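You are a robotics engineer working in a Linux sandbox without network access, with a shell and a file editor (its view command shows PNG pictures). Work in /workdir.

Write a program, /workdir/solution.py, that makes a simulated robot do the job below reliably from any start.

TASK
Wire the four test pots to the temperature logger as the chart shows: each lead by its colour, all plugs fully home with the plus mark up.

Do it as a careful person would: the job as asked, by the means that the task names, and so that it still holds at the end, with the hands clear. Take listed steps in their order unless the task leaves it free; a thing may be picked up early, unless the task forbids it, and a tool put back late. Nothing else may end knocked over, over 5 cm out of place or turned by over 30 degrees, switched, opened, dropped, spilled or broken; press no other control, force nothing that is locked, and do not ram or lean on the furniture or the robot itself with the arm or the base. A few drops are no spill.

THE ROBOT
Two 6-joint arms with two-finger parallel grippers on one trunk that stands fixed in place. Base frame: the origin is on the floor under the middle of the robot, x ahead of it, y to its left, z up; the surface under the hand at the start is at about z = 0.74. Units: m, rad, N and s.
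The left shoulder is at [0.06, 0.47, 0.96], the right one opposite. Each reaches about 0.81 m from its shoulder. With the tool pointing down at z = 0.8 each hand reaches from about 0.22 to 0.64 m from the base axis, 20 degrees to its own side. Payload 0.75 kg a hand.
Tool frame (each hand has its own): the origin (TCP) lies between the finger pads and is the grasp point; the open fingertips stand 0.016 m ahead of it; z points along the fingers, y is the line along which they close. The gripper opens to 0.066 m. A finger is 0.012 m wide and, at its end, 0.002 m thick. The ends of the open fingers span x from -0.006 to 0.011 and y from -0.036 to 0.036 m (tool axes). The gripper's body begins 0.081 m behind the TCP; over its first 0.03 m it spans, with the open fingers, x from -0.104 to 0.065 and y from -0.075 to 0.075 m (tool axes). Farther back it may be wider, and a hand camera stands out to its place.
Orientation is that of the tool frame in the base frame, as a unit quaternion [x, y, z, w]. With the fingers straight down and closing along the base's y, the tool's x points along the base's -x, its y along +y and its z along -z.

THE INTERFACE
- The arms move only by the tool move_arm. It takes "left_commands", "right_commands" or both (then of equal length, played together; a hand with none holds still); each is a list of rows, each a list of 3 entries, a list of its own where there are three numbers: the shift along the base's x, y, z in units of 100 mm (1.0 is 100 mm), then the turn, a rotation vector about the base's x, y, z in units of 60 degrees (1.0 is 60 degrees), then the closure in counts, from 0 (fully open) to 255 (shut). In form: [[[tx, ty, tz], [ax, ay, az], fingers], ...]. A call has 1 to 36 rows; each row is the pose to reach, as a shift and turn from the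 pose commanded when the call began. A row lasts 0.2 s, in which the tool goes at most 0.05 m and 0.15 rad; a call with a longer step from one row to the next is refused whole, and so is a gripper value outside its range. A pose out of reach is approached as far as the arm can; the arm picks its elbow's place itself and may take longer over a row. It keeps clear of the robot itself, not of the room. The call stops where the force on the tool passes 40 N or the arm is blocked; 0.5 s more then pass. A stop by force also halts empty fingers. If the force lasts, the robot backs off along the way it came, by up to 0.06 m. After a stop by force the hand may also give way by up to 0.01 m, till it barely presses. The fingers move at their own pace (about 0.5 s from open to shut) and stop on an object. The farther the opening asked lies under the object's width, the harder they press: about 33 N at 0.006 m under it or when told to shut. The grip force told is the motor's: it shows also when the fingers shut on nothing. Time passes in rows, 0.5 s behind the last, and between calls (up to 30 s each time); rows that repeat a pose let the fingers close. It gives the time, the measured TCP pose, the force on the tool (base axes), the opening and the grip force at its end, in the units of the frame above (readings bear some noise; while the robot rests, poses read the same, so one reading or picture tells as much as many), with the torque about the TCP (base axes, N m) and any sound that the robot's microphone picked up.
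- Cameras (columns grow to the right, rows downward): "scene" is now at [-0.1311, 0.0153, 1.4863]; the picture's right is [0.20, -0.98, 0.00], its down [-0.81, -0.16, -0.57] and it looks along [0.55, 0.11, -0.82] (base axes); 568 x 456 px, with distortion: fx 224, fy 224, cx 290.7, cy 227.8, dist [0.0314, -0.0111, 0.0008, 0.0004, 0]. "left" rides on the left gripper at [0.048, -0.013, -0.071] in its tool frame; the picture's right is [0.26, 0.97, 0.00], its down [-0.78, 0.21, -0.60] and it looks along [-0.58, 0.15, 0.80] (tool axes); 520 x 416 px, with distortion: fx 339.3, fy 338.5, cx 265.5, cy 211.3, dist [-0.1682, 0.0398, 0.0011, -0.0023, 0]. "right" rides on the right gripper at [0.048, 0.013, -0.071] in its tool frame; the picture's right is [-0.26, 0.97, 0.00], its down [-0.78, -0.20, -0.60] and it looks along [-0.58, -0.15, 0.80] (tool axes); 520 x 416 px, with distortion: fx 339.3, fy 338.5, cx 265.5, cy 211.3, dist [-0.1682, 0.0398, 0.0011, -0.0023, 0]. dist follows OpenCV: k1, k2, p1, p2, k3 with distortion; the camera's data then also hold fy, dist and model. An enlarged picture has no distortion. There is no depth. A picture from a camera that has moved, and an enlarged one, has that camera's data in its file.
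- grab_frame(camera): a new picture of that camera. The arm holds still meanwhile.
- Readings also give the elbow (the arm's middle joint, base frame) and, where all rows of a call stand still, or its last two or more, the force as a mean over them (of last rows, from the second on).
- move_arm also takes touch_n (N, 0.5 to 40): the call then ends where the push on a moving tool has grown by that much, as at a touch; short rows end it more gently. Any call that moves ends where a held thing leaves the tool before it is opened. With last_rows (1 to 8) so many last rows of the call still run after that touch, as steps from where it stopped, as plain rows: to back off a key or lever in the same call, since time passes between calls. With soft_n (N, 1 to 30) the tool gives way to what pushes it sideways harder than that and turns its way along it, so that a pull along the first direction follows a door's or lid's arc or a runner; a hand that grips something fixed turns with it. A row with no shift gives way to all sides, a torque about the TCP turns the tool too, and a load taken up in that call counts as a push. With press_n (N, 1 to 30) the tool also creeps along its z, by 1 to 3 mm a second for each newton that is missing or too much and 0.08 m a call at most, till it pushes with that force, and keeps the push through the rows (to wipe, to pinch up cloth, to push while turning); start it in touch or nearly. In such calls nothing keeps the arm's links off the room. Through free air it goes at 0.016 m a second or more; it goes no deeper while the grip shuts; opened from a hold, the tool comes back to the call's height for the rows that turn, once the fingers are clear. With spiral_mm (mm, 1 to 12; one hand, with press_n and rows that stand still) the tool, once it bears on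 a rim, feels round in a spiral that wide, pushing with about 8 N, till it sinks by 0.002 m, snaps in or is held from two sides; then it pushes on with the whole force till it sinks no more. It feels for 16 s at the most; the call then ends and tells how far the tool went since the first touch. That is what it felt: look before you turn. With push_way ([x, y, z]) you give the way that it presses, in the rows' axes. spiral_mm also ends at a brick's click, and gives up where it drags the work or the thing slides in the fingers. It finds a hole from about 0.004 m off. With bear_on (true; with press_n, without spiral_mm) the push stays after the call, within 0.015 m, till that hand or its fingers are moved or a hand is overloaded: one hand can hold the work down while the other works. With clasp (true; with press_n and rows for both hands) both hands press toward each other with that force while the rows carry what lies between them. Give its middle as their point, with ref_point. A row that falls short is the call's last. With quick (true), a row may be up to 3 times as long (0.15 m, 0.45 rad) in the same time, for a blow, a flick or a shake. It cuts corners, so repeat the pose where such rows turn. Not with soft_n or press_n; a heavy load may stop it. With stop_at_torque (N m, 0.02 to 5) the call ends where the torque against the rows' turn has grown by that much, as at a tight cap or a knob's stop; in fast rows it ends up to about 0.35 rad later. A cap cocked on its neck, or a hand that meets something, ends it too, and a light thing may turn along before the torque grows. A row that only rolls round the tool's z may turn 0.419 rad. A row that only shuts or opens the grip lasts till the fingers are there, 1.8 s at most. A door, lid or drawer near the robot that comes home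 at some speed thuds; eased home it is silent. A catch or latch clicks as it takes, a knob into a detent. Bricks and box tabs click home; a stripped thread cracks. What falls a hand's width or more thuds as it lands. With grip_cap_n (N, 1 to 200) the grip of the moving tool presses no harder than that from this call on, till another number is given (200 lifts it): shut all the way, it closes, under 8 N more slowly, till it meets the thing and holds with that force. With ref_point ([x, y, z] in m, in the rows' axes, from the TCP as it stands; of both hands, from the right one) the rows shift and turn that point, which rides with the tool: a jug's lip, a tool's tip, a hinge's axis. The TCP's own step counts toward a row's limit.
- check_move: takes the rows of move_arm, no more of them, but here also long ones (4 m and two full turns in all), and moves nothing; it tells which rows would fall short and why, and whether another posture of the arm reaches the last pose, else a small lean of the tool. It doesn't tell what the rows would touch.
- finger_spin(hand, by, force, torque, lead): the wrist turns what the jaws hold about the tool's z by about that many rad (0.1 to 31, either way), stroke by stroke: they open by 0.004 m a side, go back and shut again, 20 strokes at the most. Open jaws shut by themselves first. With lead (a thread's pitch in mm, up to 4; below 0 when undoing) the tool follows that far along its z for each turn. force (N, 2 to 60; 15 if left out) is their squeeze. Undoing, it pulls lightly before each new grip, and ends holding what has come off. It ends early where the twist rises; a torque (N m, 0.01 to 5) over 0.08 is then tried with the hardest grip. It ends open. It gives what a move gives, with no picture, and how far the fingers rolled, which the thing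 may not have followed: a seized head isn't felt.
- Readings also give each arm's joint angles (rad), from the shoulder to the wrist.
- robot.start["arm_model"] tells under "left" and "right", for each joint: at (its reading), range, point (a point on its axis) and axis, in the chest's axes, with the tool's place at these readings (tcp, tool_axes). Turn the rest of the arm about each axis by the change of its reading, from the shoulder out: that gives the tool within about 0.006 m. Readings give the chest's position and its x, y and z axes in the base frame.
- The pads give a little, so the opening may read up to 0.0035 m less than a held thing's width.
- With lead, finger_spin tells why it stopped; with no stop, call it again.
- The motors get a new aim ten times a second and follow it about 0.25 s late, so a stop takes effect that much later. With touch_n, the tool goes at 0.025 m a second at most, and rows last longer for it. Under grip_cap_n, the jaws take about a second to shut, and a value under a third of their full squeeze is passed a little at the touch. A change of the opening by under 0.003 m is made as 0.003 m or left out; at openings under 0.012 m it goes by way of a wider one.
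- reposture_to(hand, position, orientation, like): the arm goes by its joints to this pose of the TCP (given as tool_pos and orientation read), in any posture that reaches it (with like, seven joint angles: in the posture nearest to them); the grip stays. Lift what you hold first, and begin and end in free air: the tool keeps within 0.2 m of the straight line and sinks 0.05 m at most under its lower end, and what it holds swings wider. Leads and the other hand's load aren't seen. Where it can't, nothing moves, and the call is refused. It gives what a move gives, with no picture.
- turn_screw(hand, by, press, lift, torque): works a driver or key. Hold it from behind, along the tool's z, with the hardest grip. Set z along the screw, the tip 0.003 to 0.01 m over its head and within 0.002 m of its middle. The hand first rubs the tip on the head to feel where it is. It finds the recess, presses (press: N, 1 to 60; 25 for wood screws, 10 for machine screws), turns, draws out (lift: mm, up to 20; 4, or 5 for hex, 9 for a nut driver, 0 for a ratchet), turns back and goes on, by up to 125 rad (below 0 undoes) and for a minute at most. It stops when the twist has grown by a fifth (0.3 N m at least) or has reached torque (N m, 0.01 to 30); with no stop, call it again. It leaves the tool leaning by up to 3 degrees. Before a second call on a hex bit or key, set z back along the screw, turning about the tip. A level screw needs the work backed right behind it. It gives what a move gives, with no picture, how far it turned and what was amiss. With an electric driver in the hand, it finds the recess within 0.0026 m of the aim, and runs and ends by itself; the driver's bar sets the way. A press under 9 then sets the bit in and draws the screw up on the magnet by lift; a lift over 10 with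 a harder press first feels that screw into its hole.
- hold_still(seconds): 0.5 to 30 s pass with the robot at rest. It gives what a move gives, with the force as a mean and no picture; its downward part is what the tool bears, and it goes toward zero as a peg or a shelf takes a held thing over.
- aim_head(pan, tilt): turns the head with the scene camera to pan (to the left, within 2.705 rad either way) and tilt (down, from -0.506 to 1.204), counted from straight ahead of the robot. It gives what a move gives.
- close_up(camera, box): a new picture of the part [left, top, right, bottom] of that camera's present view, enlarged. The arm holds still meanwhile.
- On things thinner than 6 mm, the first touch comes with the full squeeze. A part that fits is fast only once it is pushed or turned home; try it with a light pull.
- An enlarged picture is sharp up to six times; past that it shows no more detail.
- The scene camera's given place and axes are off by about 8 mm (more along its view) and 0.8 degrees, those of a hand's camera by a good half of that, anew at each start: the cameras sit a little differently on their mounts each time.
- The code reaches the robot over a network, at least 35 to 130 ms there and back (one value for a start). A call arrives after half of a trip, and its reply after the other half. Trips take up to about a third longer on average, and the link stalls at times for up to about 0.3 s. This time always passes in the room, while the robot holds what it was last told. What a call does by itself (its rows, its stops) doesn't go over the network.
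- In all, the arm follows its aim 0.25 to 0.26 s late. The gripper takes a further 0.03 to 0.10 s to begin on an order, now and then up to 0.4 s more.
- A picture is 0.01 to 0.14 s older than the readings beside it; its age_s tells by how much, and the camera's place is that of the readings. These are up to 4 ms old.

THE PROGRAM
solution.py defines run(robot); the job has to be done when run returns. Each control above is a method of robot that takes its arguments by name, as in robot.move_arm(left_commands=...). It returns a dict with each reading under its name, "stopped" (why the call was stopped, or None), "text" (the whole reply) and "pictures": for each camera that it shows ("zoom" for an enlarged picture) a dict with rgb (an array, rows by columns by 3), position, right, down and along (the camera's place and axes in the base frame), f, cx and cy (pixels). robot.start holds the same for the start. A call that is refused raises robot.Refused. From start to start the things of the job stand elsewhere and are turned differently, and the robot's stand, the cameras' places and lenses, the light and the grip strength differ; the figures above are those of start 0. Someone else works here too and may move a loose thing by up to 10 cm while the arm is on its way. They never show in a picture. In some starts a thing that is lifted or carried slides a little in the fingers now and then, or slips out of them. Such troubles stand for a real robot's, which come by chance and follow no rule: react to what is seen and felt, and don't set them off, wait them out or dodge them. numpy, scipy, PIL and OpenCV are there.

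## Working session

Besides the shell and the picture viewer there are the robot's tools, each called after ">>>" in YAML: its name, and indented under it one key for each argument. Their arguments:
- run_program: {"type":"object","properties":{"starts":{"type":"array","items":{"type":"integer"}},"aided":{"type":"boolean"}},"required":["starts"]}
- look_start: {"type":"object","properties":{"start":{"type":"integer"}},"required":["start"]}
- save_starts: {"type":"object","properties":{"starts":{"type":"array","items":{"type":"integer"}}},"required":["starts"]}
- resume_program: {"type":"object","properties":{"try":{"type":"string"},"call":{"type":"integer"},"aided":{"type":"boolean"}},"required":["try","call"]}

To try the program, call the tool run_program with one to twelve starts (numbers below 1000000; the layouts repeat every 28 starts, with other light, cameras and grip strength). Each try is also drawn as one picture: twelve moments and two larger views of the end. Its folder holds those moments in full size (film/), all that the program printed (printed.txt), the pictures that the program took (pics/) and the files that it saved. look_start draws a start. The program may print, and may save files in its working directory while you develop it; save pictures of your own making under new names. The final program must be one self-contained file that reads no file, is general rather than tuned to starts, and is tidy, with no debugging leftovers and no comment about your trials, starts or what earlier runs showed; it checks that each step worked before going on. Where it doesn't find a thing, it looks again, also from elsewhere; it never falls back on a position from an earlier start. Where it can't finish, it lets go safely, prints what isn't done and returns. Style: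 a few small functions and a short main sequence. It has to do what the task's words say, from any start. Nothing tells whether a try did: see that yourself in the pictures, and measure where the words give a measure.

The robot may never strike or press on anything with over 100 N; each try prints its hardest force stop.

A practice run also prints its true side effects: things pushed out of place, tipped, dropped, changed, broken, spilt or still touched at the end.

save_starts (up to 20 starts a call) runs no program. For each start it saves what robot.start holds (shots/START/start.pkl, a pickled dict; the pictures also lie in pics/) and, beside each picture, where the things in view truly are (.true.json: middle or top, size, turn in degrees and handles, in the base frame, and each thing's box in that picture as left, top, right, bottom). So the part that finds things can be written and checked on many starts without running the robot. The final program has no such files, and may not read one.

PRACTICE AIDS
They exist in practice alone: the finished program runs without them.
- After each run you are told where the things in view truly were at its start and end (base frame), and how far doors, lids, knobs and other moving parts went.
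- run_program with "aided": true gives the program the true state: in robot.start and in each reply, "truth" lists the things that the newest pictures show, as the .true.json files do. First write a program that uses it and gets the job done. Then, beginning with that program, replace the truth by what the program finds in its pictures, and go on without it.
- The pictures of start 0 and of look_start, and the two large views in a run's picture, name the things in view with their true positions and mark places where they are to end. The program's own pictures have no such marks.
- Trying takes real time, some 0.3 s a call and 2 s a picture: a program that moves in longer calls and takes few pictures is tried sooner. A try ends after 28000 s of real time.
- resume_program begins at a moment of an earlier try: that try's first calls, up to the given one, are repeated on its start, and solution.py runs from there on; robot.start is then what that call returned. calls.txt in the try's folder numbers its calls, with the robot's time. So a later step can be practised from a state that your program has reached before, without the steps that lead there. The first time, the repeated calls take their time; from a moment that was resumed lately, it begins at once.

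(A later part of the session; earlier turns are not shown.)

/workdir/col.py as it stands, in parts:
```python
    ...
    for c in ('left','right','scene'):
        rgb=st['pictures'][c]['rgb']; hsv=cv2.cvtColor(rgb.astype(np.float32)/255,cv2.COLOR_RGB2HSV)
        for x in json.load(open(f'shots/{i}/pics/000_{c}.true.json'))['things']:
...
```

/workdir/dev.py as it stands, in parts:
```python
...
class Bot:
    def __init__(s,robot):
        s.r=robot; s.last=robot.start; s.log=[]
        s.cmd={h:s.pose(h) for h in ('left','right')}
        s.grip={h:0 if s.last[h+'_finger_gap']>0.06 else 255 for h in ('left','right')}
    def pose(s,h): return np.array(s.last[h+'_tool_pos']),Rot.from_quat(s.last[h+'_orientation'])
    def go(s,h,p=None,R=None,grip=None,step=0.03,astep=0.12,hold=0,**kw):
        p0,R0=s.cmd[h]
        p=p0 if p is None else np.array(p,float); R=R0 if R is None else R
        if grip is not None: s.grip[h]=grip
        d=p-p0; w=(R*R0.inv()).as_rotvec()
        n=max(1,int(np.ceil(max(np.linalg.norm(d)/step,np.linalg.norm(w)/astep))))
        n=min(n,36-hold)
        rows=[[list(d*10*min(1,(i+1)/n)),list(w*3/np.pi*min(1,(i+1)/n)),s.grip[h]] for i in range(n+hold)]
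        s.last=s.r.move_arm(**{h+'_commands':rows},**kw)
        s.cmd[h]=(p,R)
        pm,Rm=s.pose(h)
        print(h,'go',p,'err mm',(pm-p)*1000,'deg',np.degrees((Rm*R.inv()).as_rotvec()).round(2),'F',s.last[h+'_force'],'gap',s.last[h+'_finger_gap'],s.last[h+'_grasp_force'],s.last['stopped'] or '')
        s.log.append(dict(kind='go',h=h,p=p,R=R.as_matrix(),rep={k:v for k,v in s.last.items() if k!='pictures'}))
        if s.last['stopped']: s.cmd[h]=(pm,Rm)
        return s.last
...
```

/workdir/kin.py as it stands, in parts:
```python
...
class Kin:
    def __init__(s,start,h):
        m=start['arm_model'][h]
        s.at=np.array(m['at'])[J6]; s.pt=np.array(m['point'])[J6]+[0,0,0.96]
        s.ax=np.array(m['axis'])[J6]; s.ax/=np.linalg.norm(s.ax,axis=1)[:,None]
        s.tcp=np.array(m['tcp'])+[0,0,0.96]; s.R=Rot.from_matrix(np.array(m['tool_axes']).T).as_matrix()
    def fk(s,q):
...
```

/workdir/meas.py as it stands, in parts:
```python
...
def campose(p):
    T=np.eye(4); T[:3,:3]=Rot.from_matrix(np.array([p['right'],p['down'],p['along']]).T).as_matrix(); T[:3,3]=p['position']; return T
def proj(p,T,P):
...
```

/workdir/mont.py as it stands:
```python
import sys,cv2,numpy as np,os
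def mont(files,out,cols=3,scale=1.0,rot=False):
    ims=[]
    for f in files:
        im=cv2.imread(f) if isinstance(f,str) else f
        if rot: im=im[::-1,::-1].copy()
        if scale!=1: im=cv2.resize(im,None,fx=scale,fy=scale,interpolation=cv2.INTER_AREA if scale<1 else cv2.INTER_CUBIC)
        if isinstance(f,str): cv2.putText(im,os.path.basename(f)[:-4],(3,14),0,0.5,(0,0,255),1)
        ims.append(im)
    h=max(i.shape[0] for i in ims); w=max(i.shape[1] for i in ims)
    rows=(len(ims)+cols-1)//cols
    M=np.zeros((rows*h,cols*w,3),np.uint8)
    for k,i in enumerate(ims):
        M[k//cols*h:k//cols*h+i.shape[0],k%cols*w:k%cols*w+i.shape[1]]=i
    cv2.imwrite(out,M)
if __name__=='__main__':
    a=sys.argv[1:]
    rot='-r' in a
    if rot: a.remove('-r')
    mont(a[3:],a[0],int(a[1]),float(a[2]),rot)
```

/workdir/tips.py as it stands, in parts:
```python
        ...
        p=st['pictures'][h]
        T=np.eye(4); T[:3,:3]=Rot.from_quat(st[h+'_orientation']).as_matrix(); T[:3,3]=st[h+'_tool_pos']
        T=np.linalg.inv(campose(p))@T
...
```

```bash
cd /workdir; cat > core.py <<'EOF'
"""Wires the four test pots to the temperature logger as the chart shows.

Plug and socket frames: x is the way of insertion, y left, z up; the origin lies
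between the pins (holes) on the mating face, so both frames coincide when a plug is home.
"""
import itertools

import cv2
import numpy as np
from numpy.linalg import inv, norm
from scipy import ndimage
from scipy.optimize import least_squares

MM = 0.001
DEG = np.pi / 180
TABLE = 0.74

# Plugs: body size, marks on the top face; per colour its hue, hue range and least saturation.
BODY = np.array([34.3, 25.2, 12.7]) * MM
PIN = 14.5 * MM
PLUS, MINUS = np.array([[-8.7, -5.25, 6.35], [-8.5, 5.95, 6.35]]) * MM
COLOURS = {"orange": (22, 12, 0.45), "yellow": (49, 12, 0.40),
           "green": (131, 35, 0.20), "purple": (275, 28, 0.18)}

# Sockets: place along the row, and printed marks as (y, z, area, dark) in mm.
SOCKET_HEIGHT = 37.5 * MM
ROW = {"pot 1": 0.310, "pot 2": 0.195, "CH 1": 0.075, "CH 2": 0.025,
       "CH 3": -0.025, "CH 4": -0.075, "pot 3": -0.195, "pot 4": -0.310}
HOLES = [(5.5, 0, 28, 1), (-5.5, 0, 21, 1)]
CHANNEL_MARKS = HOLES + [(-9.6, -14.9, 32, 0), (13.9, 21.8, 52, 0), (1.0, 21.8, 66, 0)]
POT_MARKS = HOLES + [(-10.2, -12.9, 36, 1), (17.6, -27.5, 28, 1), (9.3, -28, 33, 1),
                     (0.4, -28.2, 31, 1), (-8.6, -28.2, 36, 1), (-16.8, -28.2, 28, 1)]

# Hand: lowest fingertip corner (tool frame), and half the dead band that friction leaves in each joint.
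FINGERTIP = np.array([0.0105, 0, 0.016])
FULL_GAP = 0.066
PLAY = np.array([3, 18, 9, 3.5, 3.5, 3.5]) * 1e-3


class Setback(Exception):
    """A step did not work out; it may be tried again."""


# ---------------------------------------------------------------- geometry

def frame(shift=(0, 0, 0), turn=(0, 0, 0)):
    pose = np.eye(4)
    pose[:3, :3] = cv2.Rodrigues(np.array(turn, float))[0]
    pose[:3, 3] = shift
    return pose


def apply(pose, points):
    return np.asarray(points, float) @ pose[:3, :3].T + pose[:3, 3]


def offset(start, end):
    """Shift and turn (base axes) that lead from one pose to another."""
    turn = end[:3, :3] @ start[:3, :3].T
    axis = np.array([turn[2, 1] - turn[1, 2], turn[0, 2] - turn[2, 0], turn[1, 0] - turn[0, 1]]) / 2
    angle = np.arctan2(norm(axis), (np.trace(turn) - 1) / 2)
    return np.r_[end[:3, 3] - start[:3, 3], axis * angle / max(norm(axis), 1e-12)]


def yaw(pose):
    return np.arctan2(pose[1, 0], pose[0, 0])


def raised(pose, height):
    return frame((0, 0, height)) @ pose


def from_axes(x, y, z, origin):
    pose = frame(origin)
    u, _, v = np.linalg.svd(np.column_stack([x, y, z]))
    pose[:3, :3] = u @ v
    return pose


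def refine(guess, misfit, doubt, start=None):
    """The pose near `guess` with the least misfit; `doubt` is the guess's error in mm and degrees."""
    unit = np.repeat(doubt, 6 // len(doubt)) * np.repeat([MM, DEG], 3)

    def pose(step):
        return guess @ frame(*np.split(step * unit, 2))

    def residuals(step):
        errors = misfit(pose(step))
        return np.r_[np.sign(errors) * np.sqrt(4 * np.log1p(errors ** 2 / 4)), step]

    first = np.zeros(6) if start is None else offset(np.eye(4), inv(guess) @ start) / unit
    return pose(least_squares(residuals, first, max_nfev=40).x)


# ---------------------------------------------------------------- pictures

def given_pose(picture):
    return from_axes(picture["right"], picture["down"], picture["along"], picture["position"])


class View:
    """A picture with its camera's lens and pose."""

    def __init__(self, picture, pose):
        self.rgb = np.ascontiguousarray(picture["rgb"], np.uint8)
        self.focal = np.array([picture["f"], picture.get("fy", picture["f"])])
        self.centre = np.array([picture["cx"], picture["cy"]])
        self.dist = np.array(picture.get("dist", np.zeros(5)), float)
        self.pose = pose

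    def project(self, points):
        local = apply(inv(self.pose), points)
        depth = np.maximum(local[..., 2], MM)
        x, y = np.clip(local[..., 0] / depth, -1.5, 1.5), np.clip(local[..., 1] / depth, -1.5, 1.5)
        k1, k2, p1, p2, k3 = self.dist
        r = x * x + y * y
        gain = 1 + r * (k1 + r * (k2 + r * k3))
        bent = [x * gain + 2 * p1 * x * y + p2 * (r + 2 * x * x),
                y * gain + 2 * p2 * x * y + p1 * (r + 2 * y * y)]
        return np.stack(bent, -1) * self.focal + self.centre

    def ray(self, pixel):
        flat = cv2.undistortPoints(((pixel - self.centre) / self.focal).reshape(1, 1, 2), np.eye(3), self.dist)
        return self.pose[:3, :3] @ np.r_[flat.ravel(), 1]

    def sample(self, points):
        """The colours seen at a grid of points; black outside the picture."""
        pixels = self.project(points).astype(np.float32)
        return cv2.remap(self.rgb, pixels[..., 0], pixels[..., 1], cv2.INTER_LINEAR)


class Camera:
    def __init__(self, robot, name):
        self.robot, self.name = robot, name
        self.lens = robot.start["pictures"][name]
        self.fix = np.eye(4)

    def look(self):
        self.lens = self.robot.grab_frame(camera=self.name)["pictures"][self.name]
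        return View(self.lens, given_pose(self.lens) @ self.fix)

    def zoom(self, point, times, pose=None):
        """An enlarged picture around a point; `pose` is the camera's, if it has moved."""
        whole = View(self.lens, given_pose(self.lens) @ self.fix if pose is None else pose)
        size = np.array(whole.rgb.shape[1::-1])
        corner = np.clip(whole.project(point) - size / times / 2, 0, size - size / times)
        box = [int(v) for v in np.r_[corner, corner + size / times]]
        picture = self.robot.close_up(camera=self.name, box=box)["pictures"]["zoom"]
        return View(picture, given_pose(picture) @ self.fix)


def face_grid(pose, ys, zs, step):
    """Points on a pose's y-z plane, laid out as one sees it from the front (ranges in mm)."""
    y, z = np.meshgrid(np.arange(ys[1], ys[0], -step), np.arange(zs[1], zs[0], -step))
    return apply(pose, np.stack([0 * y, y, z], -1) * MM)


def disc(size):
    return cv2.getStructuringElement(cv2.MORPH_ELLIPSE, (int(size) | 1,) * 2)


def blobs(mask):
    """Label picture, then centre (column, row), area and size of each connected patch."""
    _, labels, stats, centres = cv2.connectedComponentsWithStats(mask.astype(np.uint8))
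    return labels, centres[1:], stats[1:, 4], stats[1:, 2:4]


def hsv_of(rgb):
    return cv2.cvtColor(cv2.GaussianBlur(rgb.astype(np.float32) / 255, (0, 0), 0.8), cv2.COLOR_RGB2HSV)


def tinted(hsv, hue, spread, saturation):
    return (abs(hsv[..., 0] - hue) < spread) & (hsv[..., 1] > saturation) & (hsv[..., 2] > 0.15)


# ---------------------------------------------------------------- sockets

def marks_of(socket):
    """The marks on the face that bears this socket, its own holes first."""
    if socket.startswith("pot"):
        return np.array(POT_MARKS)
    channels = sorted((ROW[name] - ROW[socket] for name in ROW if name.startswith("CH")), key=abs)
    return np.vstack([np.array(CHANNEL_MARKS) + [y / MM, 0, 0, 0] for y in channels])


def marks_seen(view, face, width, height, step=0.25):
    """Small dark and bright patches on a face, as rows of (y, z, area, dark) in mm."""
    red = view.sample(face_grid(face, (-width, width), (-height, height), step))[..., 0].astype(np.float32)
    red = cv2.GaussianBlur(red, (0, 0), 1)
    wide, narrow = (np.ones((int(size / step) | 1,) * 2, np.uint8) for size in (10, 6))
    ground, ink = cv2.morphologyEx(red, cv2.MORPH_OPEN, narrow), cv2.dilate(red, narrow)
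    masks = [(2 * red > ground + ink) & (ink > 1.5 * ground), red < 0.66 * cv2.morphologyEx(red, cv2.MORPH_CLOSE, wide)]
    found = []
    for dark, mask in enumerate(masks):
        _, centres, areas, sizes = blobs(mask)
        found += [(*([width, height] - centre * step), area * step ** 2, dark)
                  for centre, area, size in zip(centres, areas, sizes)
                  if area * step ** 2 > 8 and size.max() * step < 16 and size.max() < 1.9 * size.min()]
    return np.array(found).reshape(-1, 4)


def match(model, seen, reach):
    """Pairs of model marks and seen marks of the same kind and size within `reach` mm."""
    apart = norm(model[:, None, :2] - seen[None, :, :2], axis=2)
    alike = (model[:, None, 3] == seen[None, :, 3]) & (abs(np.log(seen[None, :, 2] / model[:, None, 2])) < 0.45)
    apart = np.where(alike, apart, np.inf)
    good = apart.min(1, initial=np.inf) < reach
    return np.flatnonzero(good), apart[good].argmin(1) if good.any() else []


def spot_holes(view, guess, model, reach):
    """Moves the guess onto the pair of holes around which most marks fit."""
    seen = marks_seen(view, guess, reach + abs(model[:, 0]).max() + 15, reach + 40)
    options = []
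    for left, right in itertools.permutations(seen[seen[:, 3] == 1], 2):
        span, middle = left[:2] - right[:2], (left[:2] + right[:2]) / 2
        if 9 < span[0] < 13.5 and abs(span[1]) < 1.6 and left[2] > right[2] and norm(middle) < reach:
            turn = np.array([[span[0], span[1]], [-span[1], span[0]]]) / 11
            placed = np.c_[model[:, :2] @ turn + middle, model[:, 2] * np.linalg.det(turn), model[:, 3]]
            fits = match(placed, seen, 2.5 + 0.06 * norm(model[:, :2], axis=1))[0]
            if 0 in fits and 1 in fits:
                options.append((norm(middle) / 10 - len(fits), middle, span))
    if not options:
        raise Setback("the socket's holes are not in view")
    _, middle, span = min(options, key=lambda option: option[0])
    pose = guess @ frame((0, *middle * MM), (np.arctan2(span[1], span[0]), 0, 0))
    pose[:3, 3] += (pose[:3, 3] - view.pose[:3, 3]) * (11 / norm(span) - 1)
    return pose


def find_socket(view, guess, socket, reach, doubt):
    """The socket's pose, and how many marks bear it out."""
    model = marks_of(socket)
    pose = spot_holes(view, guess, model, reach)
    pixel = view.focal[0] * MM / norm(pose[:3, 3] - view.pose[:3, 3])
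    for slack in (0.06, 0.02, 0):
        seen = marks_seen(view, pose, abs(model[:, 0]).max() + 20, 45)
        known, found = match(model, seen, 1.0 + slack * (30 + norm(model[:, :2], axis=1)))
        if len(known) < 2:
            raise Setback("the socket's marks don't fit")
        points = np.c_[np.zeros(len(known)), model[known, :2]] * MM
        pixels = view.project(apply(pose, np.c_[np.zeros(len(known)), seen[found, :2]] * MM))
        noise = np.hypot(0.2, 0.06 * pixel)
        pose = refine(guess, lambda p: (view.project(apply(p, points)) - pixels).ravel() / noise, doubt, pose)
    return pose, len(known)


# ---------------------------------------------------------------- plugs

def rounded_body(radius=1.9 * MM):
    ways = np.array([way for way in itertools.product((0, 0.5, 1), repeat=3) if max(way) == 1])
    corner = BODY / 2 - radius + radius * ways / norm(ways, axis=1)[:, None]
    return np.vstack([corner * signs for signs in itertools.product((1, -1), repeat=3)]) - [BODY[0] / 2, 0, 0]


SHELL = rounded_body()
MIDDLE = np.array([-BODY[0] / 2, 0, 0])


def outside(corners, pixels):
    """How far each pixel lies outside the convex outline of the corners."""
    hull = corners[cv2.convexHull(corners.astype(np.float32), returnPoints=False)[:, 0]]
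    edges = np.roll(hull, -1, 0) - hull
    normals = np.c_[edges[:, 1], -edges[:, 0]] / np.maximum(norm(edges, axis=1), 1e-9)[:, None]
    return (pixels @ normals.T - (hull * normals).sum(1)).max(1)


def plug_patch(view, guess, colour, reach):
    """Mask of the plug-sized patch of this colour nearest to the guess."""
    middle = apply(guess, MIDDLE)
    pixel = view.focal[0] * MM / norm(middle - view.pose[:3, 3])
    mask = tinted(hsv_of(view.rgb), *COLOURS[colour])
    holes, _, areas, _ = blobs(~mask)
    filled = mask | np.isin(holes, 1 + np.flatnonzero(areas < 60 * pixel ** 2))
    labels, centres, areas, _ = blobs(cv2.morphologyEx(filled.astype(np.uint8), cv2.MORPH_OPEN, disc(5.5 * pixel)))
    apart = norm(centres - view.project(middle), axis=1) / pixel + np.where(areas > 200 * pixel ** 2, 0, np.inf)
    if apart.min(initial=np.inf) > reach:
        raise Setback(f"the {colour} plug is not in view")
    body = labels == 1 + apart.argmin()
    return mask & (cv2.dilate(body.astype(np.uint8), disc(1.5 * pixel)) > 0), centres[apart.argmin()], pixel


def find_plug(view, guess, colour, reach, doubt):
    """The plug's pose from its outline and marks, and whether its plus mark is seen."""
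    mask, centre, pixel = plug_patch(view, guess, colour, reach)
    outline = max(cv2.findContours(mask.astype(np.uint8), cv2.RETR_EXTERNAL, cv2.CHAIN_APPROX_NONE)[0], key=len)[:, 0]
    outline = outline[((outline > 1) & (outline < np.array(mask.shape[::-1]) - 2)).all(1)]
    outline = outline[::max(1, len(outline) // 150)].astype(float)
    _, spots, areas, _ = blobs(ndimage.binary_fill_holes(mask) & ~mask)
    spots = spots[(areas > 3 * pixel ** 2) & (areas < 50 * pixel ** 2)]
    noise = np.hypot(0.5, 0.08 * pixel)

    def misfit(pose, scale):
        return (outside(view.project(apply(pose, SHELL)), outline) + 0.5) / scale

    middle, ray = apply(guess, MIDDLE), view.ray(centre)
    pose = frame(view.pose[:3, 3] + ray * norm(middle - view.pose[:3, 3]) / norm(ray) - middle) @ guess
    for scale in (15 * noise, 4 * noise):
        pose = refine(guess, lambda p: misfit(p, scale), doubt, pose)
    plus = spots[norm(spots - view.project(apply(pose, PLUS)), axis=1) < 3 * pixel][:1]
    pose = refine(guess, lambda p: np.r_[misfit(p, 1.5 * noise), (plus - view.project(apply(p, PLUS))).ravel() / noise],
                  doubt, pose)
    if np.mean(abs(misfit(pose, noise)) < 3) < 0.5:
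        raise Setback(f"the {colour} plug's outline is unclear")
    return pose, len(plus) > 0


# ---------------------------------------------------------------- arms

def grasp(tilt, clearance=0.5 * MM):
    """The tool's pose in the frame of a plug that it holds by the sides, leaning forward by `tilt`."""
    return frame((-0.019, 0, clearance - BODY[2] / 2), (0, np.pi - tilt, 0)) @ frame(-FINGERTIP)


class Arm:
    def __init__(self, robot, side):
        self.robot, self.side = robot, side
        self.camera = Camera(robot, side)
        self.take(robot.start)
        model = robot.start["arm_model"][side]
        chest = from_axes(*robot.start["chest axes"], robot.start["chest position"])
        self.zero, self.range, points, axes = (np.delete(model[key], 2, 0) for key in ("at", "range", "point", "axis"))
        self.points, self.axes = apply(chest, points), axes @ chest[:3, :3].T
        self.tool = chest @ from_axes(*model["tool_axes"], model["tcp"])
        self.mount = inv(self.pose) @ given_pose(self.camera.lens)
        self.lead = np.zeros(6)
        self.grip = 0

    def take(self, reply):
        *axis, w = reply[self.side + "_orientation"]
        turn = np.array(axis) * 2 * np.arctan2(norm(axis), w) / max(norm(axis), 1e-9)
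        self.pose = frame(reply[self.side + "_tool_pos"], turn)
        self.joints = np.delete(reply[self.side + "_joint angles"], 2)
        self.gap = reply[self.side + "_finger_gap"]
        self.force = np.array(reply[self.side + "_force"])
        self.stopped = reply["stopped"]

    def forward(self, joints):
        """The tool's pose at these joint angles, and its Jacobian."""
        link, axes, points = np.eye(4), [], []
        for axis, point, angle in zip(self.axes, self.points, joints - self.zero):
            axes.append(link[:3, :3] @ axis)
            points.append(apply(link, point))
            turn = frame(turn=axis * angle)
            link = link @ frame(point - apply(turn, point)) @ turn
        pose = link @ self.tool
        return pose, np.vstack([np.cross(axes, pose[:3, 3] - np.array(points)).T, np.transpose(axes)])

    def solve(self, target, joints, count=6):
        """Joint angles for a pose; with count 3, for its position alone and with the wrist as it is."""
        joints = joints.copy()
        for _ in range(40):
            pose, jacobian = self.forward(joints)
            error, jacobian = offset(pose, target)[:count], jacobian[:count, :count]
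            step = np.linalg.solve(jacobian.T @ jacobian + 1e-4 * np.eye(count), jacobian.T @ error)
            joints[:count] += step / max(1, abs(step).max() / 0.4)
            joints[2] = max(joints[2], 0.3)
            if norm(error) < 2e-5:
                break
        return joints

    def posture(self, target, near=None):
        """Joint angles for a pose, with the wrist bent the way that keeps the forearm nearly unrolled."""
        near = self.joints if near is None else near
        joints = self.solve(target, near)
        options = [joints, np.r_[joints[:3], joints[3] + np.pi, -joints[4], joints[5] + np.pi]]
        for option in options:
            option[3:] = (option[3:] + np.pi) % (2 * np.pi) - np.pi
        return min(options, key=lambda q: abs(q[3]) + 0.3 * abs(q - near).sum() + 9 * (abs(q[5]) > 2.9))

    def send(self, path, leads, rest, free=True, **options):
        """Commands a joint path, each joint running ahead by its lead."""
        start = self.forward(self.joints + self.lead)[0]
        steps = [offset(start, self.forward(joints + lead)[0]) for joints, lead in zip(path, leads)]
        rows = [[list(step[:3] * 10), list(step[3:] / (60 * DEG)), self.grip] for step in steps + steps[-1:] * rest]
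        self.take(self.robot.move_arm(**{self.side + "_commands": rows}, **options))
        self.lead = path[-1] + leads[-1] - self.joints
        if self.stopped:
            self.lead = np.zeros(6)
        elif free:
            self.lead = np.clip(self.lead, -PLAY, PLAY)

    def move(self, *targets, pace=0.02, rest=0, **options):
        """Goes straight through the poses, taking up each joint's dead band where it reverses."""
        bias = frame(self.forward(self.joints)[0][:3, 3] - self.pose[:3, 3])
        path, leads = [self.joints], [self.lead]
        for target in targets:
            first, last = path[-1], self.posture(bias @ target, path[-1])
            start, end = self.forward(first)[0], self.forward(last)[0]
            way = offset(start, end)
            count = int(max(norm(way[:3]) / pace, norm(way[3:]) / 0.09, abs(last - first).max() / 0.15)) + 1
            for share in np.linspace(0, 1, count + 1)[1:]:
                joints = self.solve(frame(start[:3, 3] + share * way[:3]), first + share * (last - first), 3)
                moving = abs(joints - path[-1]) > 0.7e-3
                leads.append(np.where(moving, np.sign(joints - path[-1]) * PLAY, np.clip(leads[-1], -PLAY, PLAY)))
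                path.append(joints)
        for at in range(1, len(path), 32):
            self.send(path[at:at + 32], leads[at:at + 32], rest, **options)
            if self.stopped:
                raise Setback(f"the {self.side} arm was stopped: {self.stopped}")

    def settle(self, target, within=0.7 * MM, tries=4):
        """Corrects small errors until the readings show the pose."""
        for _ in range(tries):
            error = offset(self.pose, target)
            if norm(error[:3]) < within and norm(error[3:]) < DEG:
                break
            self.move(target, rest=1)

    def open_to(self, gap):
        self.grip = int(round(255 * (1 - gap / FULL_GAP)))
        self.send([self.joints], [self.lead], 0, free=False)

    def zoom(self, point, times):
        return self.camera.zoom(point, times, self.pose @ self.mount @ self.camera.fix)

    def calibrate(self, views):
        """Finds where the hand camera truly sits, from the corners of the open fingertips."""
        x, y = np.meshgrid(np.arange(-25, 28, 0.1), np.arange(12, 62, 0.1), indexing="ij")
        sums, pulls = np.zeros((3, 3)), np.zeros(3)
        for side in (1, -1):
            grid = np.stack([x * MM, side * y * MM, np.full_like(x, FINGERTIP[2])], -1)
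            shade = np.max([view.sample(apply(view.pose @ inv(self.mount), grid)).max(2) for view in views], 0)
            finger, ground = np.percentile(shade, [10, 80])
            dark = cv2.morphologyEx((shade < 0.6 * finger + 0.4 * ground).astype(np.uint8), cv2.MORPH_OPEN, disc(5))
            labels, _, areas, _ = blobs(dark)
            corner = np.argmax(np.where(labels == 1 + areas.argmax(), 0.83 * x - 0.56 * y, -np.inf))
            ray = grid.reshape(-1, 3)[corner] - self.mount[:3, 3]
            across = np.eye(3) - np.outer(ray, ray) / (ray @ ray)
            sums, pulls = sums + across, pulls + across @ (FINGERTIP + [0, side * FULL_GAP / 2, 0])
        shift = np.linalg.solve(sums, pulls) - self.mount[:3, 3]
        self.camera.fix = frame(self.mount[:3, :3].T @ shift)
        return shift


# ---------------------------------------------------------------- the bench

def find_row(eye):
    """The pose of the row of sockets, in the middle of the logger's front; levels the head camera by it."""
    whole = eye.look()
    blue = cv2.morphologyEx(tinted(hsv_of(whole.rgb), 222, 22, 0.22).astype(np.uint8), cv2.MORPH_OPEN, disc(5))
    labels, centres, areas, _ = blobs(cv2.morphologyEx(blue, cv2.MORPH_CLOSE, disc(5)))
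    for label in np.argsort(-areas)[:3]:
        ray = whole.ray(centres[label])
        middle = whole.pose[:3, 3] + ray * (TABLE + 0.08 - whole.pose[2, 3]) / ray[2]
        guess = frame((middle[0] - 0.03, middle[1] + ROW["CH 2"], TABLE + SOCKET_HEIGHT))
        view = eye.zoom(middle, 6)
        try:
            pose, count = find_socket(view, guess, "CH 2", 70, (40, 2))
        except Setback:
            continue
        if count >= 14:
            return pose @ frame((0, -ROW["CH 2"], 0))
    raise Setback("the logger is not in view")
EOF
cat > rec.py <<'EOF'
"""development only: records every call and reply; replays them"""
import pickle, numpy as np, cv2, time
class Rec:
    def __init__(s,robot):
        s._r=robot; s.start=robot.start; s.Refused=robot.Refused; s.f=open('rec.pkl','wb'); s._dump(('start',{},robot.start)); s.n=0; s.truth=robot.start.get('truth')
    def _dump(s,e):
        r=dict(e[2]); r['pictures']={k:{**v,'rgb':cv2.imencode('.png',v['rgb'])[1]} for k,v in r.get('pictures',{}).items()}
        pickle.dump((e[0],e[1],r),s.f); s.f.flush()
    def __getattr__(s,name):
        def call(**kw):
            r=getattr(s._r,name)(**kw); s.n+=1; s.last=r
            if r.get('truth'): s.truth=r['truth']
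            s._dump((name,kw,r)); return r
        return call
def load(run):
    out=[]
    with open(f'/workdir/runs/{run}/rec.pkl','rb') as f:
        while True:
            try: e=pickle.load(f)
            except EOFError: break
            for v in e[2]['pictures'].values(): v['rgb']=cv2.imdecode(v['rgb'],1)
            out.append(e)
    return out
class Replay:
    class Refused(Exception): pass
    def __init__(s,run):
        s.log=load(run); s.start=s.log[0][2]; s.n=0; s.truth=s.start.get('truth')
    def __getattr__(s,name):
        def call(**kw):
            s.n+=1
            if s.n>=len(s.log): raise SystemExit('end of record')
            e=s.log[s.n]
            if e[0]!=name: raise SystemExit(f'diverged at {s.n}: {name} for {e[0]}')
            s.last=e[2]
            if e[2].get('truth'): s.truth=e[2]['truth']
            return e[2]
        return call
EOF
cat > solution.py <<'EOF'
import sys; sys.path.insert(0,'/workdir')
from core import *
from rec import Rec
np.set_printoptions(precision=2,suppress=True,linewidth=200)
def show(T): v=offset(np.eye(4),T); return f'{v[:3]*1000} {v[3:]/DEG}'
def run(robot):
    main(Rec(robot))
def main(robot):
    arms={s:Arm(robot,s) for s in ('left','right')}
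    eye=Camera(robot,'scene')
    def mv(a,T,**k):
        a.move(T,**k); e=offset(T,a.pose); print('  ',a.side,'err',e[:3]*1000,e[3:]/DEG,'q',a.joints)
    park={s:frame((0.30,y,1.0))@frame(turn=(0,np.pi,0)) for s,y in (('left',0.56),('right',-0.50))}
    for s,a in arms.items():
        v0=View(a.camera.lens,given_pose(a.camera.lens))
        mv(a,park[s])
        print(s,'mount shift',a.calibrate([v0,a.camera.look()])*1000)
    robot.aim_head(pan=0.05,tilt=0.85)
    row=find_row(eye); print('row',show(row))
    for y in (0.35,0,-0.3): eye.zoom(np.array([0.42,y,0.75]),4.5)
    eye.zoom(np.array([0.75,row[1,3],0.93]),5)
    for s,names in (('left',['pot 1','pot 2','CH 1','CH 2']),('right',['pot 4','pot 3','CH 4','CH 3'])):
        a=arms[s]
        for n in names:
            guess=frame((row[0,3],row[1,3]+ROW[n],TABLE+SOCKET_HEIGHT))
            tilt=(25 if 'pot' in n else 33)*DEG
            T=guess@frame((-0.05,0,0.015))@grasp(tilt)
            mv(a,T,rest=1); mv(a,T,rest=1); mv(a,T,rest=1)
            v=a.zoom(guess[:3,3],1.7)
            try:
                p,c=find_socket(v,guess,n,40,(20,5)); print(n,c,show(inv(guess)@p))
            except Setback as e: print(n,e)
        mv(a,park[s])
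EOF
```

```text
(no output)
```

>>> run_program:
  starts: [0,3,13,24]
  aided: true

```text
start 0: the program crashed; ended at 11 s after 8 calls; force stops 0; side effects: none; picture: runs/007_start0/film.png
truly, at the start (base frame, m): yellow lead middle [0.346, 0.286, 0.742]; yellow plug middle [0.456, 0.306, 0.746], turned -98.0 degrees; yellow plug middle [0.446, 0.237, 0.746], turned -98.0 degrees; green lead middle [0.266, -0.255, 0.742]; green plug middle [0.352, -0.184, 0.746], turned -69.0 degrees; green plug middle [0.378, -0.249, 0.746], turned -69.0 degrees; orange lead middle [0.263, 0.395, 0.743]; orange plug middle [0.344, 0.465, 0.746], turned -60.0 degrees; orange plug middle [0.355, 0.433, 0.746], turned -52.0 degrees; purple lead middle [0.365, 0.081, 0.742]; purple plug middle [0.476, 0.094, 0.746], turned -102.0 degrees; purple plug middle [0.462, 0.026, 0.746], turned -102.0 degrees
truly, at the end (base frame, m): yellow lead middle [0.346, 0.286, 0.742]; yellow plug middle [0.456, 0.306, 0.746], turned -98.0 degrees; yellow plug middle [0.446, 0.237, 0.746], turned -98.0 degrees; green lead middle [0.266, -0.255, 0.742]; green plug middle [0.352, -0.184, 0.746], turned -69.0 degrees; green plug middle [0.378, -0.249, 0.746], turned -69.0 degrees; orange lead middle [0.263, 0.395, 0.743]; orange plug middle [0.344, 0.465, 0.746], turned -60.0 degrees; orange plug middle [0.355, 0.433, 0.746], turned -52.0 degrees; purple lead middle [0.365, 0.081, 0.742]; purple plug middle [0.476, 0.094, 0.746], turned -102.0 degrees; purple plug middle [0.462, 0.026, 0.746], turned -102.0 degrees
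   left err [-2.1 -1.7  0.1] [-1.03  0.46 -0.11] q [-0.37 -0.31  2.1   0.01  1.37 -0.37]
left mount shift [-3.1   6.2   7.16]
   right err [-0.8  1.1  8.2] [ 1.26 -0.11 -0.11] q [-0.14 -0.37  2.12  0.02  1.4  -0.14]
right mount shift [0.04 0.92 3.6 ]
Traceback (most recent call last):
  File "solution.py", line 7, in run
    main(Rec(robot))
    ~~~~^^^^^^^^^^^^
  File "solution.py", line 19, in main
    row=find_row(eye); print('row',show(row))
  File "/workdir/core.py", line 454, in find_row
    raise Setback("the logger is not in view")
core.Setback: the logger is not in view

start 3: the program crashed; ended at 12 s after 9 calls; force stops 0; side effects: none; picture: runs/007_start3/film.png
truly, at the start (base frame, m): yellow lead middle [0.382, 0.254, 0.743]; yellow plug middle [0.492, 0.279, 0.746], turned -95.0 degrees; yellow plug middle [0.481, 0.211, 0.746], turned -91.0 degrees; green lead middle [0.278, -0.241, 0.742]; green plug middle [0.383, -0.201, 0.746], turned -88.0 degrees; green plug middle [0.385, -0.271, 0.746], turned -88.0 degrees; orange lead middle [0.35, 0.359, 0.743]; orange plug middle [0.427, 0.435, 0.746], turned -66.0 degrees; orange plug middle [0.467, 0.373, 0.747], turned -67.0 degrees; purple lead middle [0.32, -0.047, 0.742]; purple plug middle [0.43, -0.068, 0.746], turned -119.0 degrees; purple plug middle [0.396, -0.129, 0.746], turned -119.0 degrees
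truly, at the end (base frame, m): yellow lead middle [0.382, 0.254, 0.743]; yellow plug middle [0.492, 0.279, 0.746], turned -95.0 degrees; yellow plug middle [0.481, 0.211, 0.746], turned -91.0 degrees; green lead middle [0.278, -0.241, 0.742]; green plug middle [0.383, -0.201, 0.746], turned -88.0 degrees; green plug middle [0.385, -0.271, 0.746], turned -88.0 degrees; orange lead middle [0.35, 0.359, 0.743]; orange plug middle [0.427, 0.435, 0.746], turned -66.0 degrees; orange plug middle [0.467, 0.373, 0.747], turned -67.0 degrees; purple lead middle [0.32, -0.047, 0.742]; purple plug middle [0.43, -0.068, 0.746], turned -119.0 degrees; purple plug middle [0.396, -0.129, 0.746], turned -119.0 degrees
   left err [ 0.4 -0.9  3.5] [-1.15  0.   -0.23] q [-0.37 -0.31  2.09  0.02  1.38 -0.38]
left mount shift [-6.73  3.32  8.37]
   right err [-3.8  2.4  6.3] [ 1.15 -0.    0.11] q [-0.13 -0.38  2.13  0.02  1.39 -0.14]
right mount shift [-1.73  0.92  5.91]
Traceback (most recent call last):
  File "solution.py", line 7, in run
    main(Rec(robot))
    ~~~~^^^^^^^^^^^^
  File "solution.py", line 19, in main
    row=find_row(eye); print('row',show(row))
  File "/workdir/core.py", line 454, in find_row
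    raise Setback("the logger is not in view")
core.Setback: the logger is not in view

start 13: the program crashed; ended at 13 s after 9 calls; force stops 0; side effects: none; picture: runs/007_start13/film.png
truly, at the start (base frame, m): yellow lead middle [0.322, 0.278, 0.744]; yellow plug middle [0.434, 0.254, 0.746], turned -115.0 degrees; yellow plug middle [0.395, 0.197, 0.746], turned -123.0 degrees; green lead middle [0.264, -0.228, 0.742]; green plug middle [0.372, -0.253, 0.746], turned -121.0 degrees; green plug middle [0.336, -0.312, 0.746], turned -121.0 degrees; orange lead middle [0.344, 0.451, 0.743]; orange plug middle [0.456, 0.465, 0.746], turned -102.0 degrees; orange plug middle [0.436, 0.394, 0.746], turned -98.0 degrees; purple lead middle [0.31, -0.123, 0.742]; purple plug middle [0.422, -0.117, 0.746], turned -105.0 degrees; purple plug middle [0.404, -0.184, 0.746], turned -105.0 degrees
truly, at the end (base frame, m): yellow lead middle [0.322, 0.278, 0.744]; yellow plug middle [0.434, 0.254, 0.746], turned -115.0 degrees; yellow plug middle [0.395, 0.197, 0.746], turned -123.0 degrees; green lead middle [0.264, -0.228, 0.742]; green plug middle [0.372, -0.253, 0.746], turned -121.0 degrees; green plug middle [0.336, -0.312, 0.746], turned -121.0 degrees; orange lead middle [0.344, 0.451, 0.743]; orange plug middle [0.456, 0.465, 0.746], turned -102.0 degrees; orange plug middle [0.436, 0.394, 0.746], turned -98.0 degrees; purple lead middle [0.31, -0.123, 0.742]; purple plug middle [0.422, -0.117, 0.746], turned -105.0 degrees; purple plug middle [0.404, -0.184, 0.746], turned -105.0 degrees
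   left err [-2.3  0.7  0. ] [-1.26  0.69 -0.  ] q [-0.38 -0.31  2.1   0.02  1.38 -0.38]
left mount shift [-1.94  0.65 -1.04]
   right err [-2.7 -0.9  8.6] [1.15 0.11 0.46] q [-0.15 -0.38  2.12  0.02  1.4  -0.16]
right mount shift [-2.3  -1.41  1.54]
Traceback (most recent call last):
  File "solution.py", line 7, in run
    main(Rec(robot))
    ~~~~^^^^^^^^^^^^
  File "solution.py", line 19, in main
    row=find_row(eye); print('row',show(row))
  File "/workdir/core.py", line 454, in find_row
    raise Setback("the logger is not in view")
core.Setback: the logger is not in view

start 24: the program crashed; ended at 12 s after 9 calls; force stops 0; side effects: none; picture: runs/007_start24/film.png
truly, at the start (base frame, m): yellow lead middle [0.271, 0.269, 0.742]; yellow plug middle [0.369, 0.321, 0.746], turned -80.0 degrees; yellow plug middle [0.381, 0.253, 0.746], turned -80.0 degrees; green lead middle [0.262, -0.178, 0.742]; green plug middle [0.361, -0.126, 0.746], turned -81.0 degrees; green plug middle [0.372, -0.195, 0.746], turned -81.0 degrees; orange lead middle [0.312, 0.574, 0.742]; orange plug middle [0.418, 0.539, 0.746], turned -127.0 degrees; orange plug middle [0.376, 0.483, 0.746], turned -127.0 degrees; purple lead middle [0.286, 0.097, 0.743]; purple plug middle [0.381, 0.156, 0.746], turned -78.0 degrees; purple plug middle [0.398, 0.088, 0.746], turned -77.0 degrees; wiring chart middle [0.764, 0.098, 0.903], turned -89.0 degrees
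truly, at the end (base frame, m): yellow lead middle [0.271, 0.269, 0.742]; yellow plug middle [0.369, 0.321, 0.746], turned -80.0 degrees; yellow plug middle [0.381, 0.253, 0.746], turned -80.0 degrees; green lead middle [0.262, -0.178, 0.742]; green plug middle [0.361, -0.126, 0.746], turned -81.0 degrees; green plug middle [0.372, -0.195, 0.746], turned -81.0 degrees; orange lead middle [0.312, 0.574, 0.742]; orange plug middle [0.418, 0.539, 0.746], turned -127.0 degrees; orange plug middle [0.376, 0.483, 0.746], turned -127.0 degrees; purple lead middle [0.286, 0.097, 0.743]; purple plug middle [0.381, 0.156, 0.746], turned -78.0 degrees; purple plug middle [0.398, 0.088, 0.746], turned -77.0 degrees
   left err [-1.9 -0.4 -2.4] [-0.57  0.57  0.23] q [-0.36 -0.31  2.11  0.01  1.36 -0.36]
left mount shift [ 3.2  -1.49 -0.33]
   right err [-2.6  0.  11.4] [ 1.26 -0.11  0.11] q [-0.14 -0.38  2.12  0.02  1.41 -0.15]
right mount shift [-0.78  5.19 -1.21]
Traceback (most recent call last):
  File "solution.py", line 7, in run
    main(Rec(robot))
    ~~~~^^^^^^^^^^^^
  File "solution.py", line 19, in main
    row=find_row(eye); print('row',show(row))
  File "/workdir/core.py", line 454, in find_row
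    raise Setback("the logger is not in view")
core.Setback: the logger is not in view
```

```bash
cd /workdir; cat > t1.py <<'EOF'
from core import *
import rec
from mont import mont
np.set_printoptions(precision=1,suppress=True,linewidth=200)
ims=[]
for r in ('007_start0','007_start3'):
    log=rec.load(r)
    w=[e[2]['pictures']['scene'] for e in log if e[0]=='grab_frame' and 'scene' in e[2]['pictures']][0]
    z=[e[2]['pictures']['zoom'] for e in log if e[0]=='close_up'][0]
    whole=View(w,given_pose(w)); v=View(z,given_pose(z))
    m=tinted(hsv_of(whole.rgb), 222, 22, 0.22)
    im=whole.rgb.copy(); im[m]=255,0,0
    ims+=[im[...,::-1],v.rgb[...,::-1]]
    g=frame((0.53,0.09,0.7775))
    ims.append(v.sample(face_grid(g,(-140,140),(-110,110),0.5))[...,::-1])
    s=marks_seen(v,g,140,110); print(s[s[:,3]==1].T)
mont(ims,'v/a.png',3,0.8)
EOF
python3 t1.py
```

```text
[[-122.   -88.7]
 [  53.4   -5.3]
 [   9.4   22.3]
 [   1.     1. ]]
[[  89.1   99.    -2.9   -9.8  -19.2  -27.7  -35.6  -44.   -52.6  -59.7  -67.7  -76.1  -83.9  -94.2 -112.8 -121.9 -103.7 -130.2 -137.1   55.4   67.9   93.3   26.4   35.5   -7.9  -20.5  -37.3   13.8
     4.8   -1.     7.   -43.7  -61.7  121.8   11.5    0.4  -39.2  -50.4  -90.  -101.2   86.8  116.5   -4.   -54.7 -105.4  125.7  118.9  111.2  120.9]
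 [  97.8   91.8   86.5   85.2   85.3   86.    84.9   85.5   84.6   86.1   84.6   85.2   84.8   83.9   84.5   84.4   84.6   84.4   85.1   79.5   70.    42.4   41.4   40.6   41.    40.3   40.1   39.5
    38.6   38.4   15.5   15.1    8.9  -10.   -10.9  -11.   -11.4  -11.4  -11.7  -11.8  -14.9  -23.5  -22.2  -22.6  -23.   -38.4  -38.6  -38.5  -87. ]
 [  33.5   61.3   22.1   34.3   45.9   31.6   35.4   39.3   30.5   21.2   31.5   37.4   35.2   20.4   36.1   35.7   35.4   35.7   22.1    9.9   33.8   43.1   18.8   71.2   32.2   73.1   58.2   13.4
    16.6   11.5   24.3   25.2   14.    22.2   30.5   23.    30.9   22.6   30.6   23.1    9.    38.7   43.    42.3   42.3   19.4   40.4   27.8   30.2]
 [   1.     1.     1.     1.     1.     1.     1.     1.     1.     1.     1.     1.     1.     1.     1.     1.     1.     1.     1.     1.     1.     1.     1.     1.     1.     1.     1.     1.
     1.     1.     1.     1.     1.     1.     1.     1.     1.     1.     1.     1.     1.     1.     1.     1.     1.     1.     1.     1.     1. ]]
```

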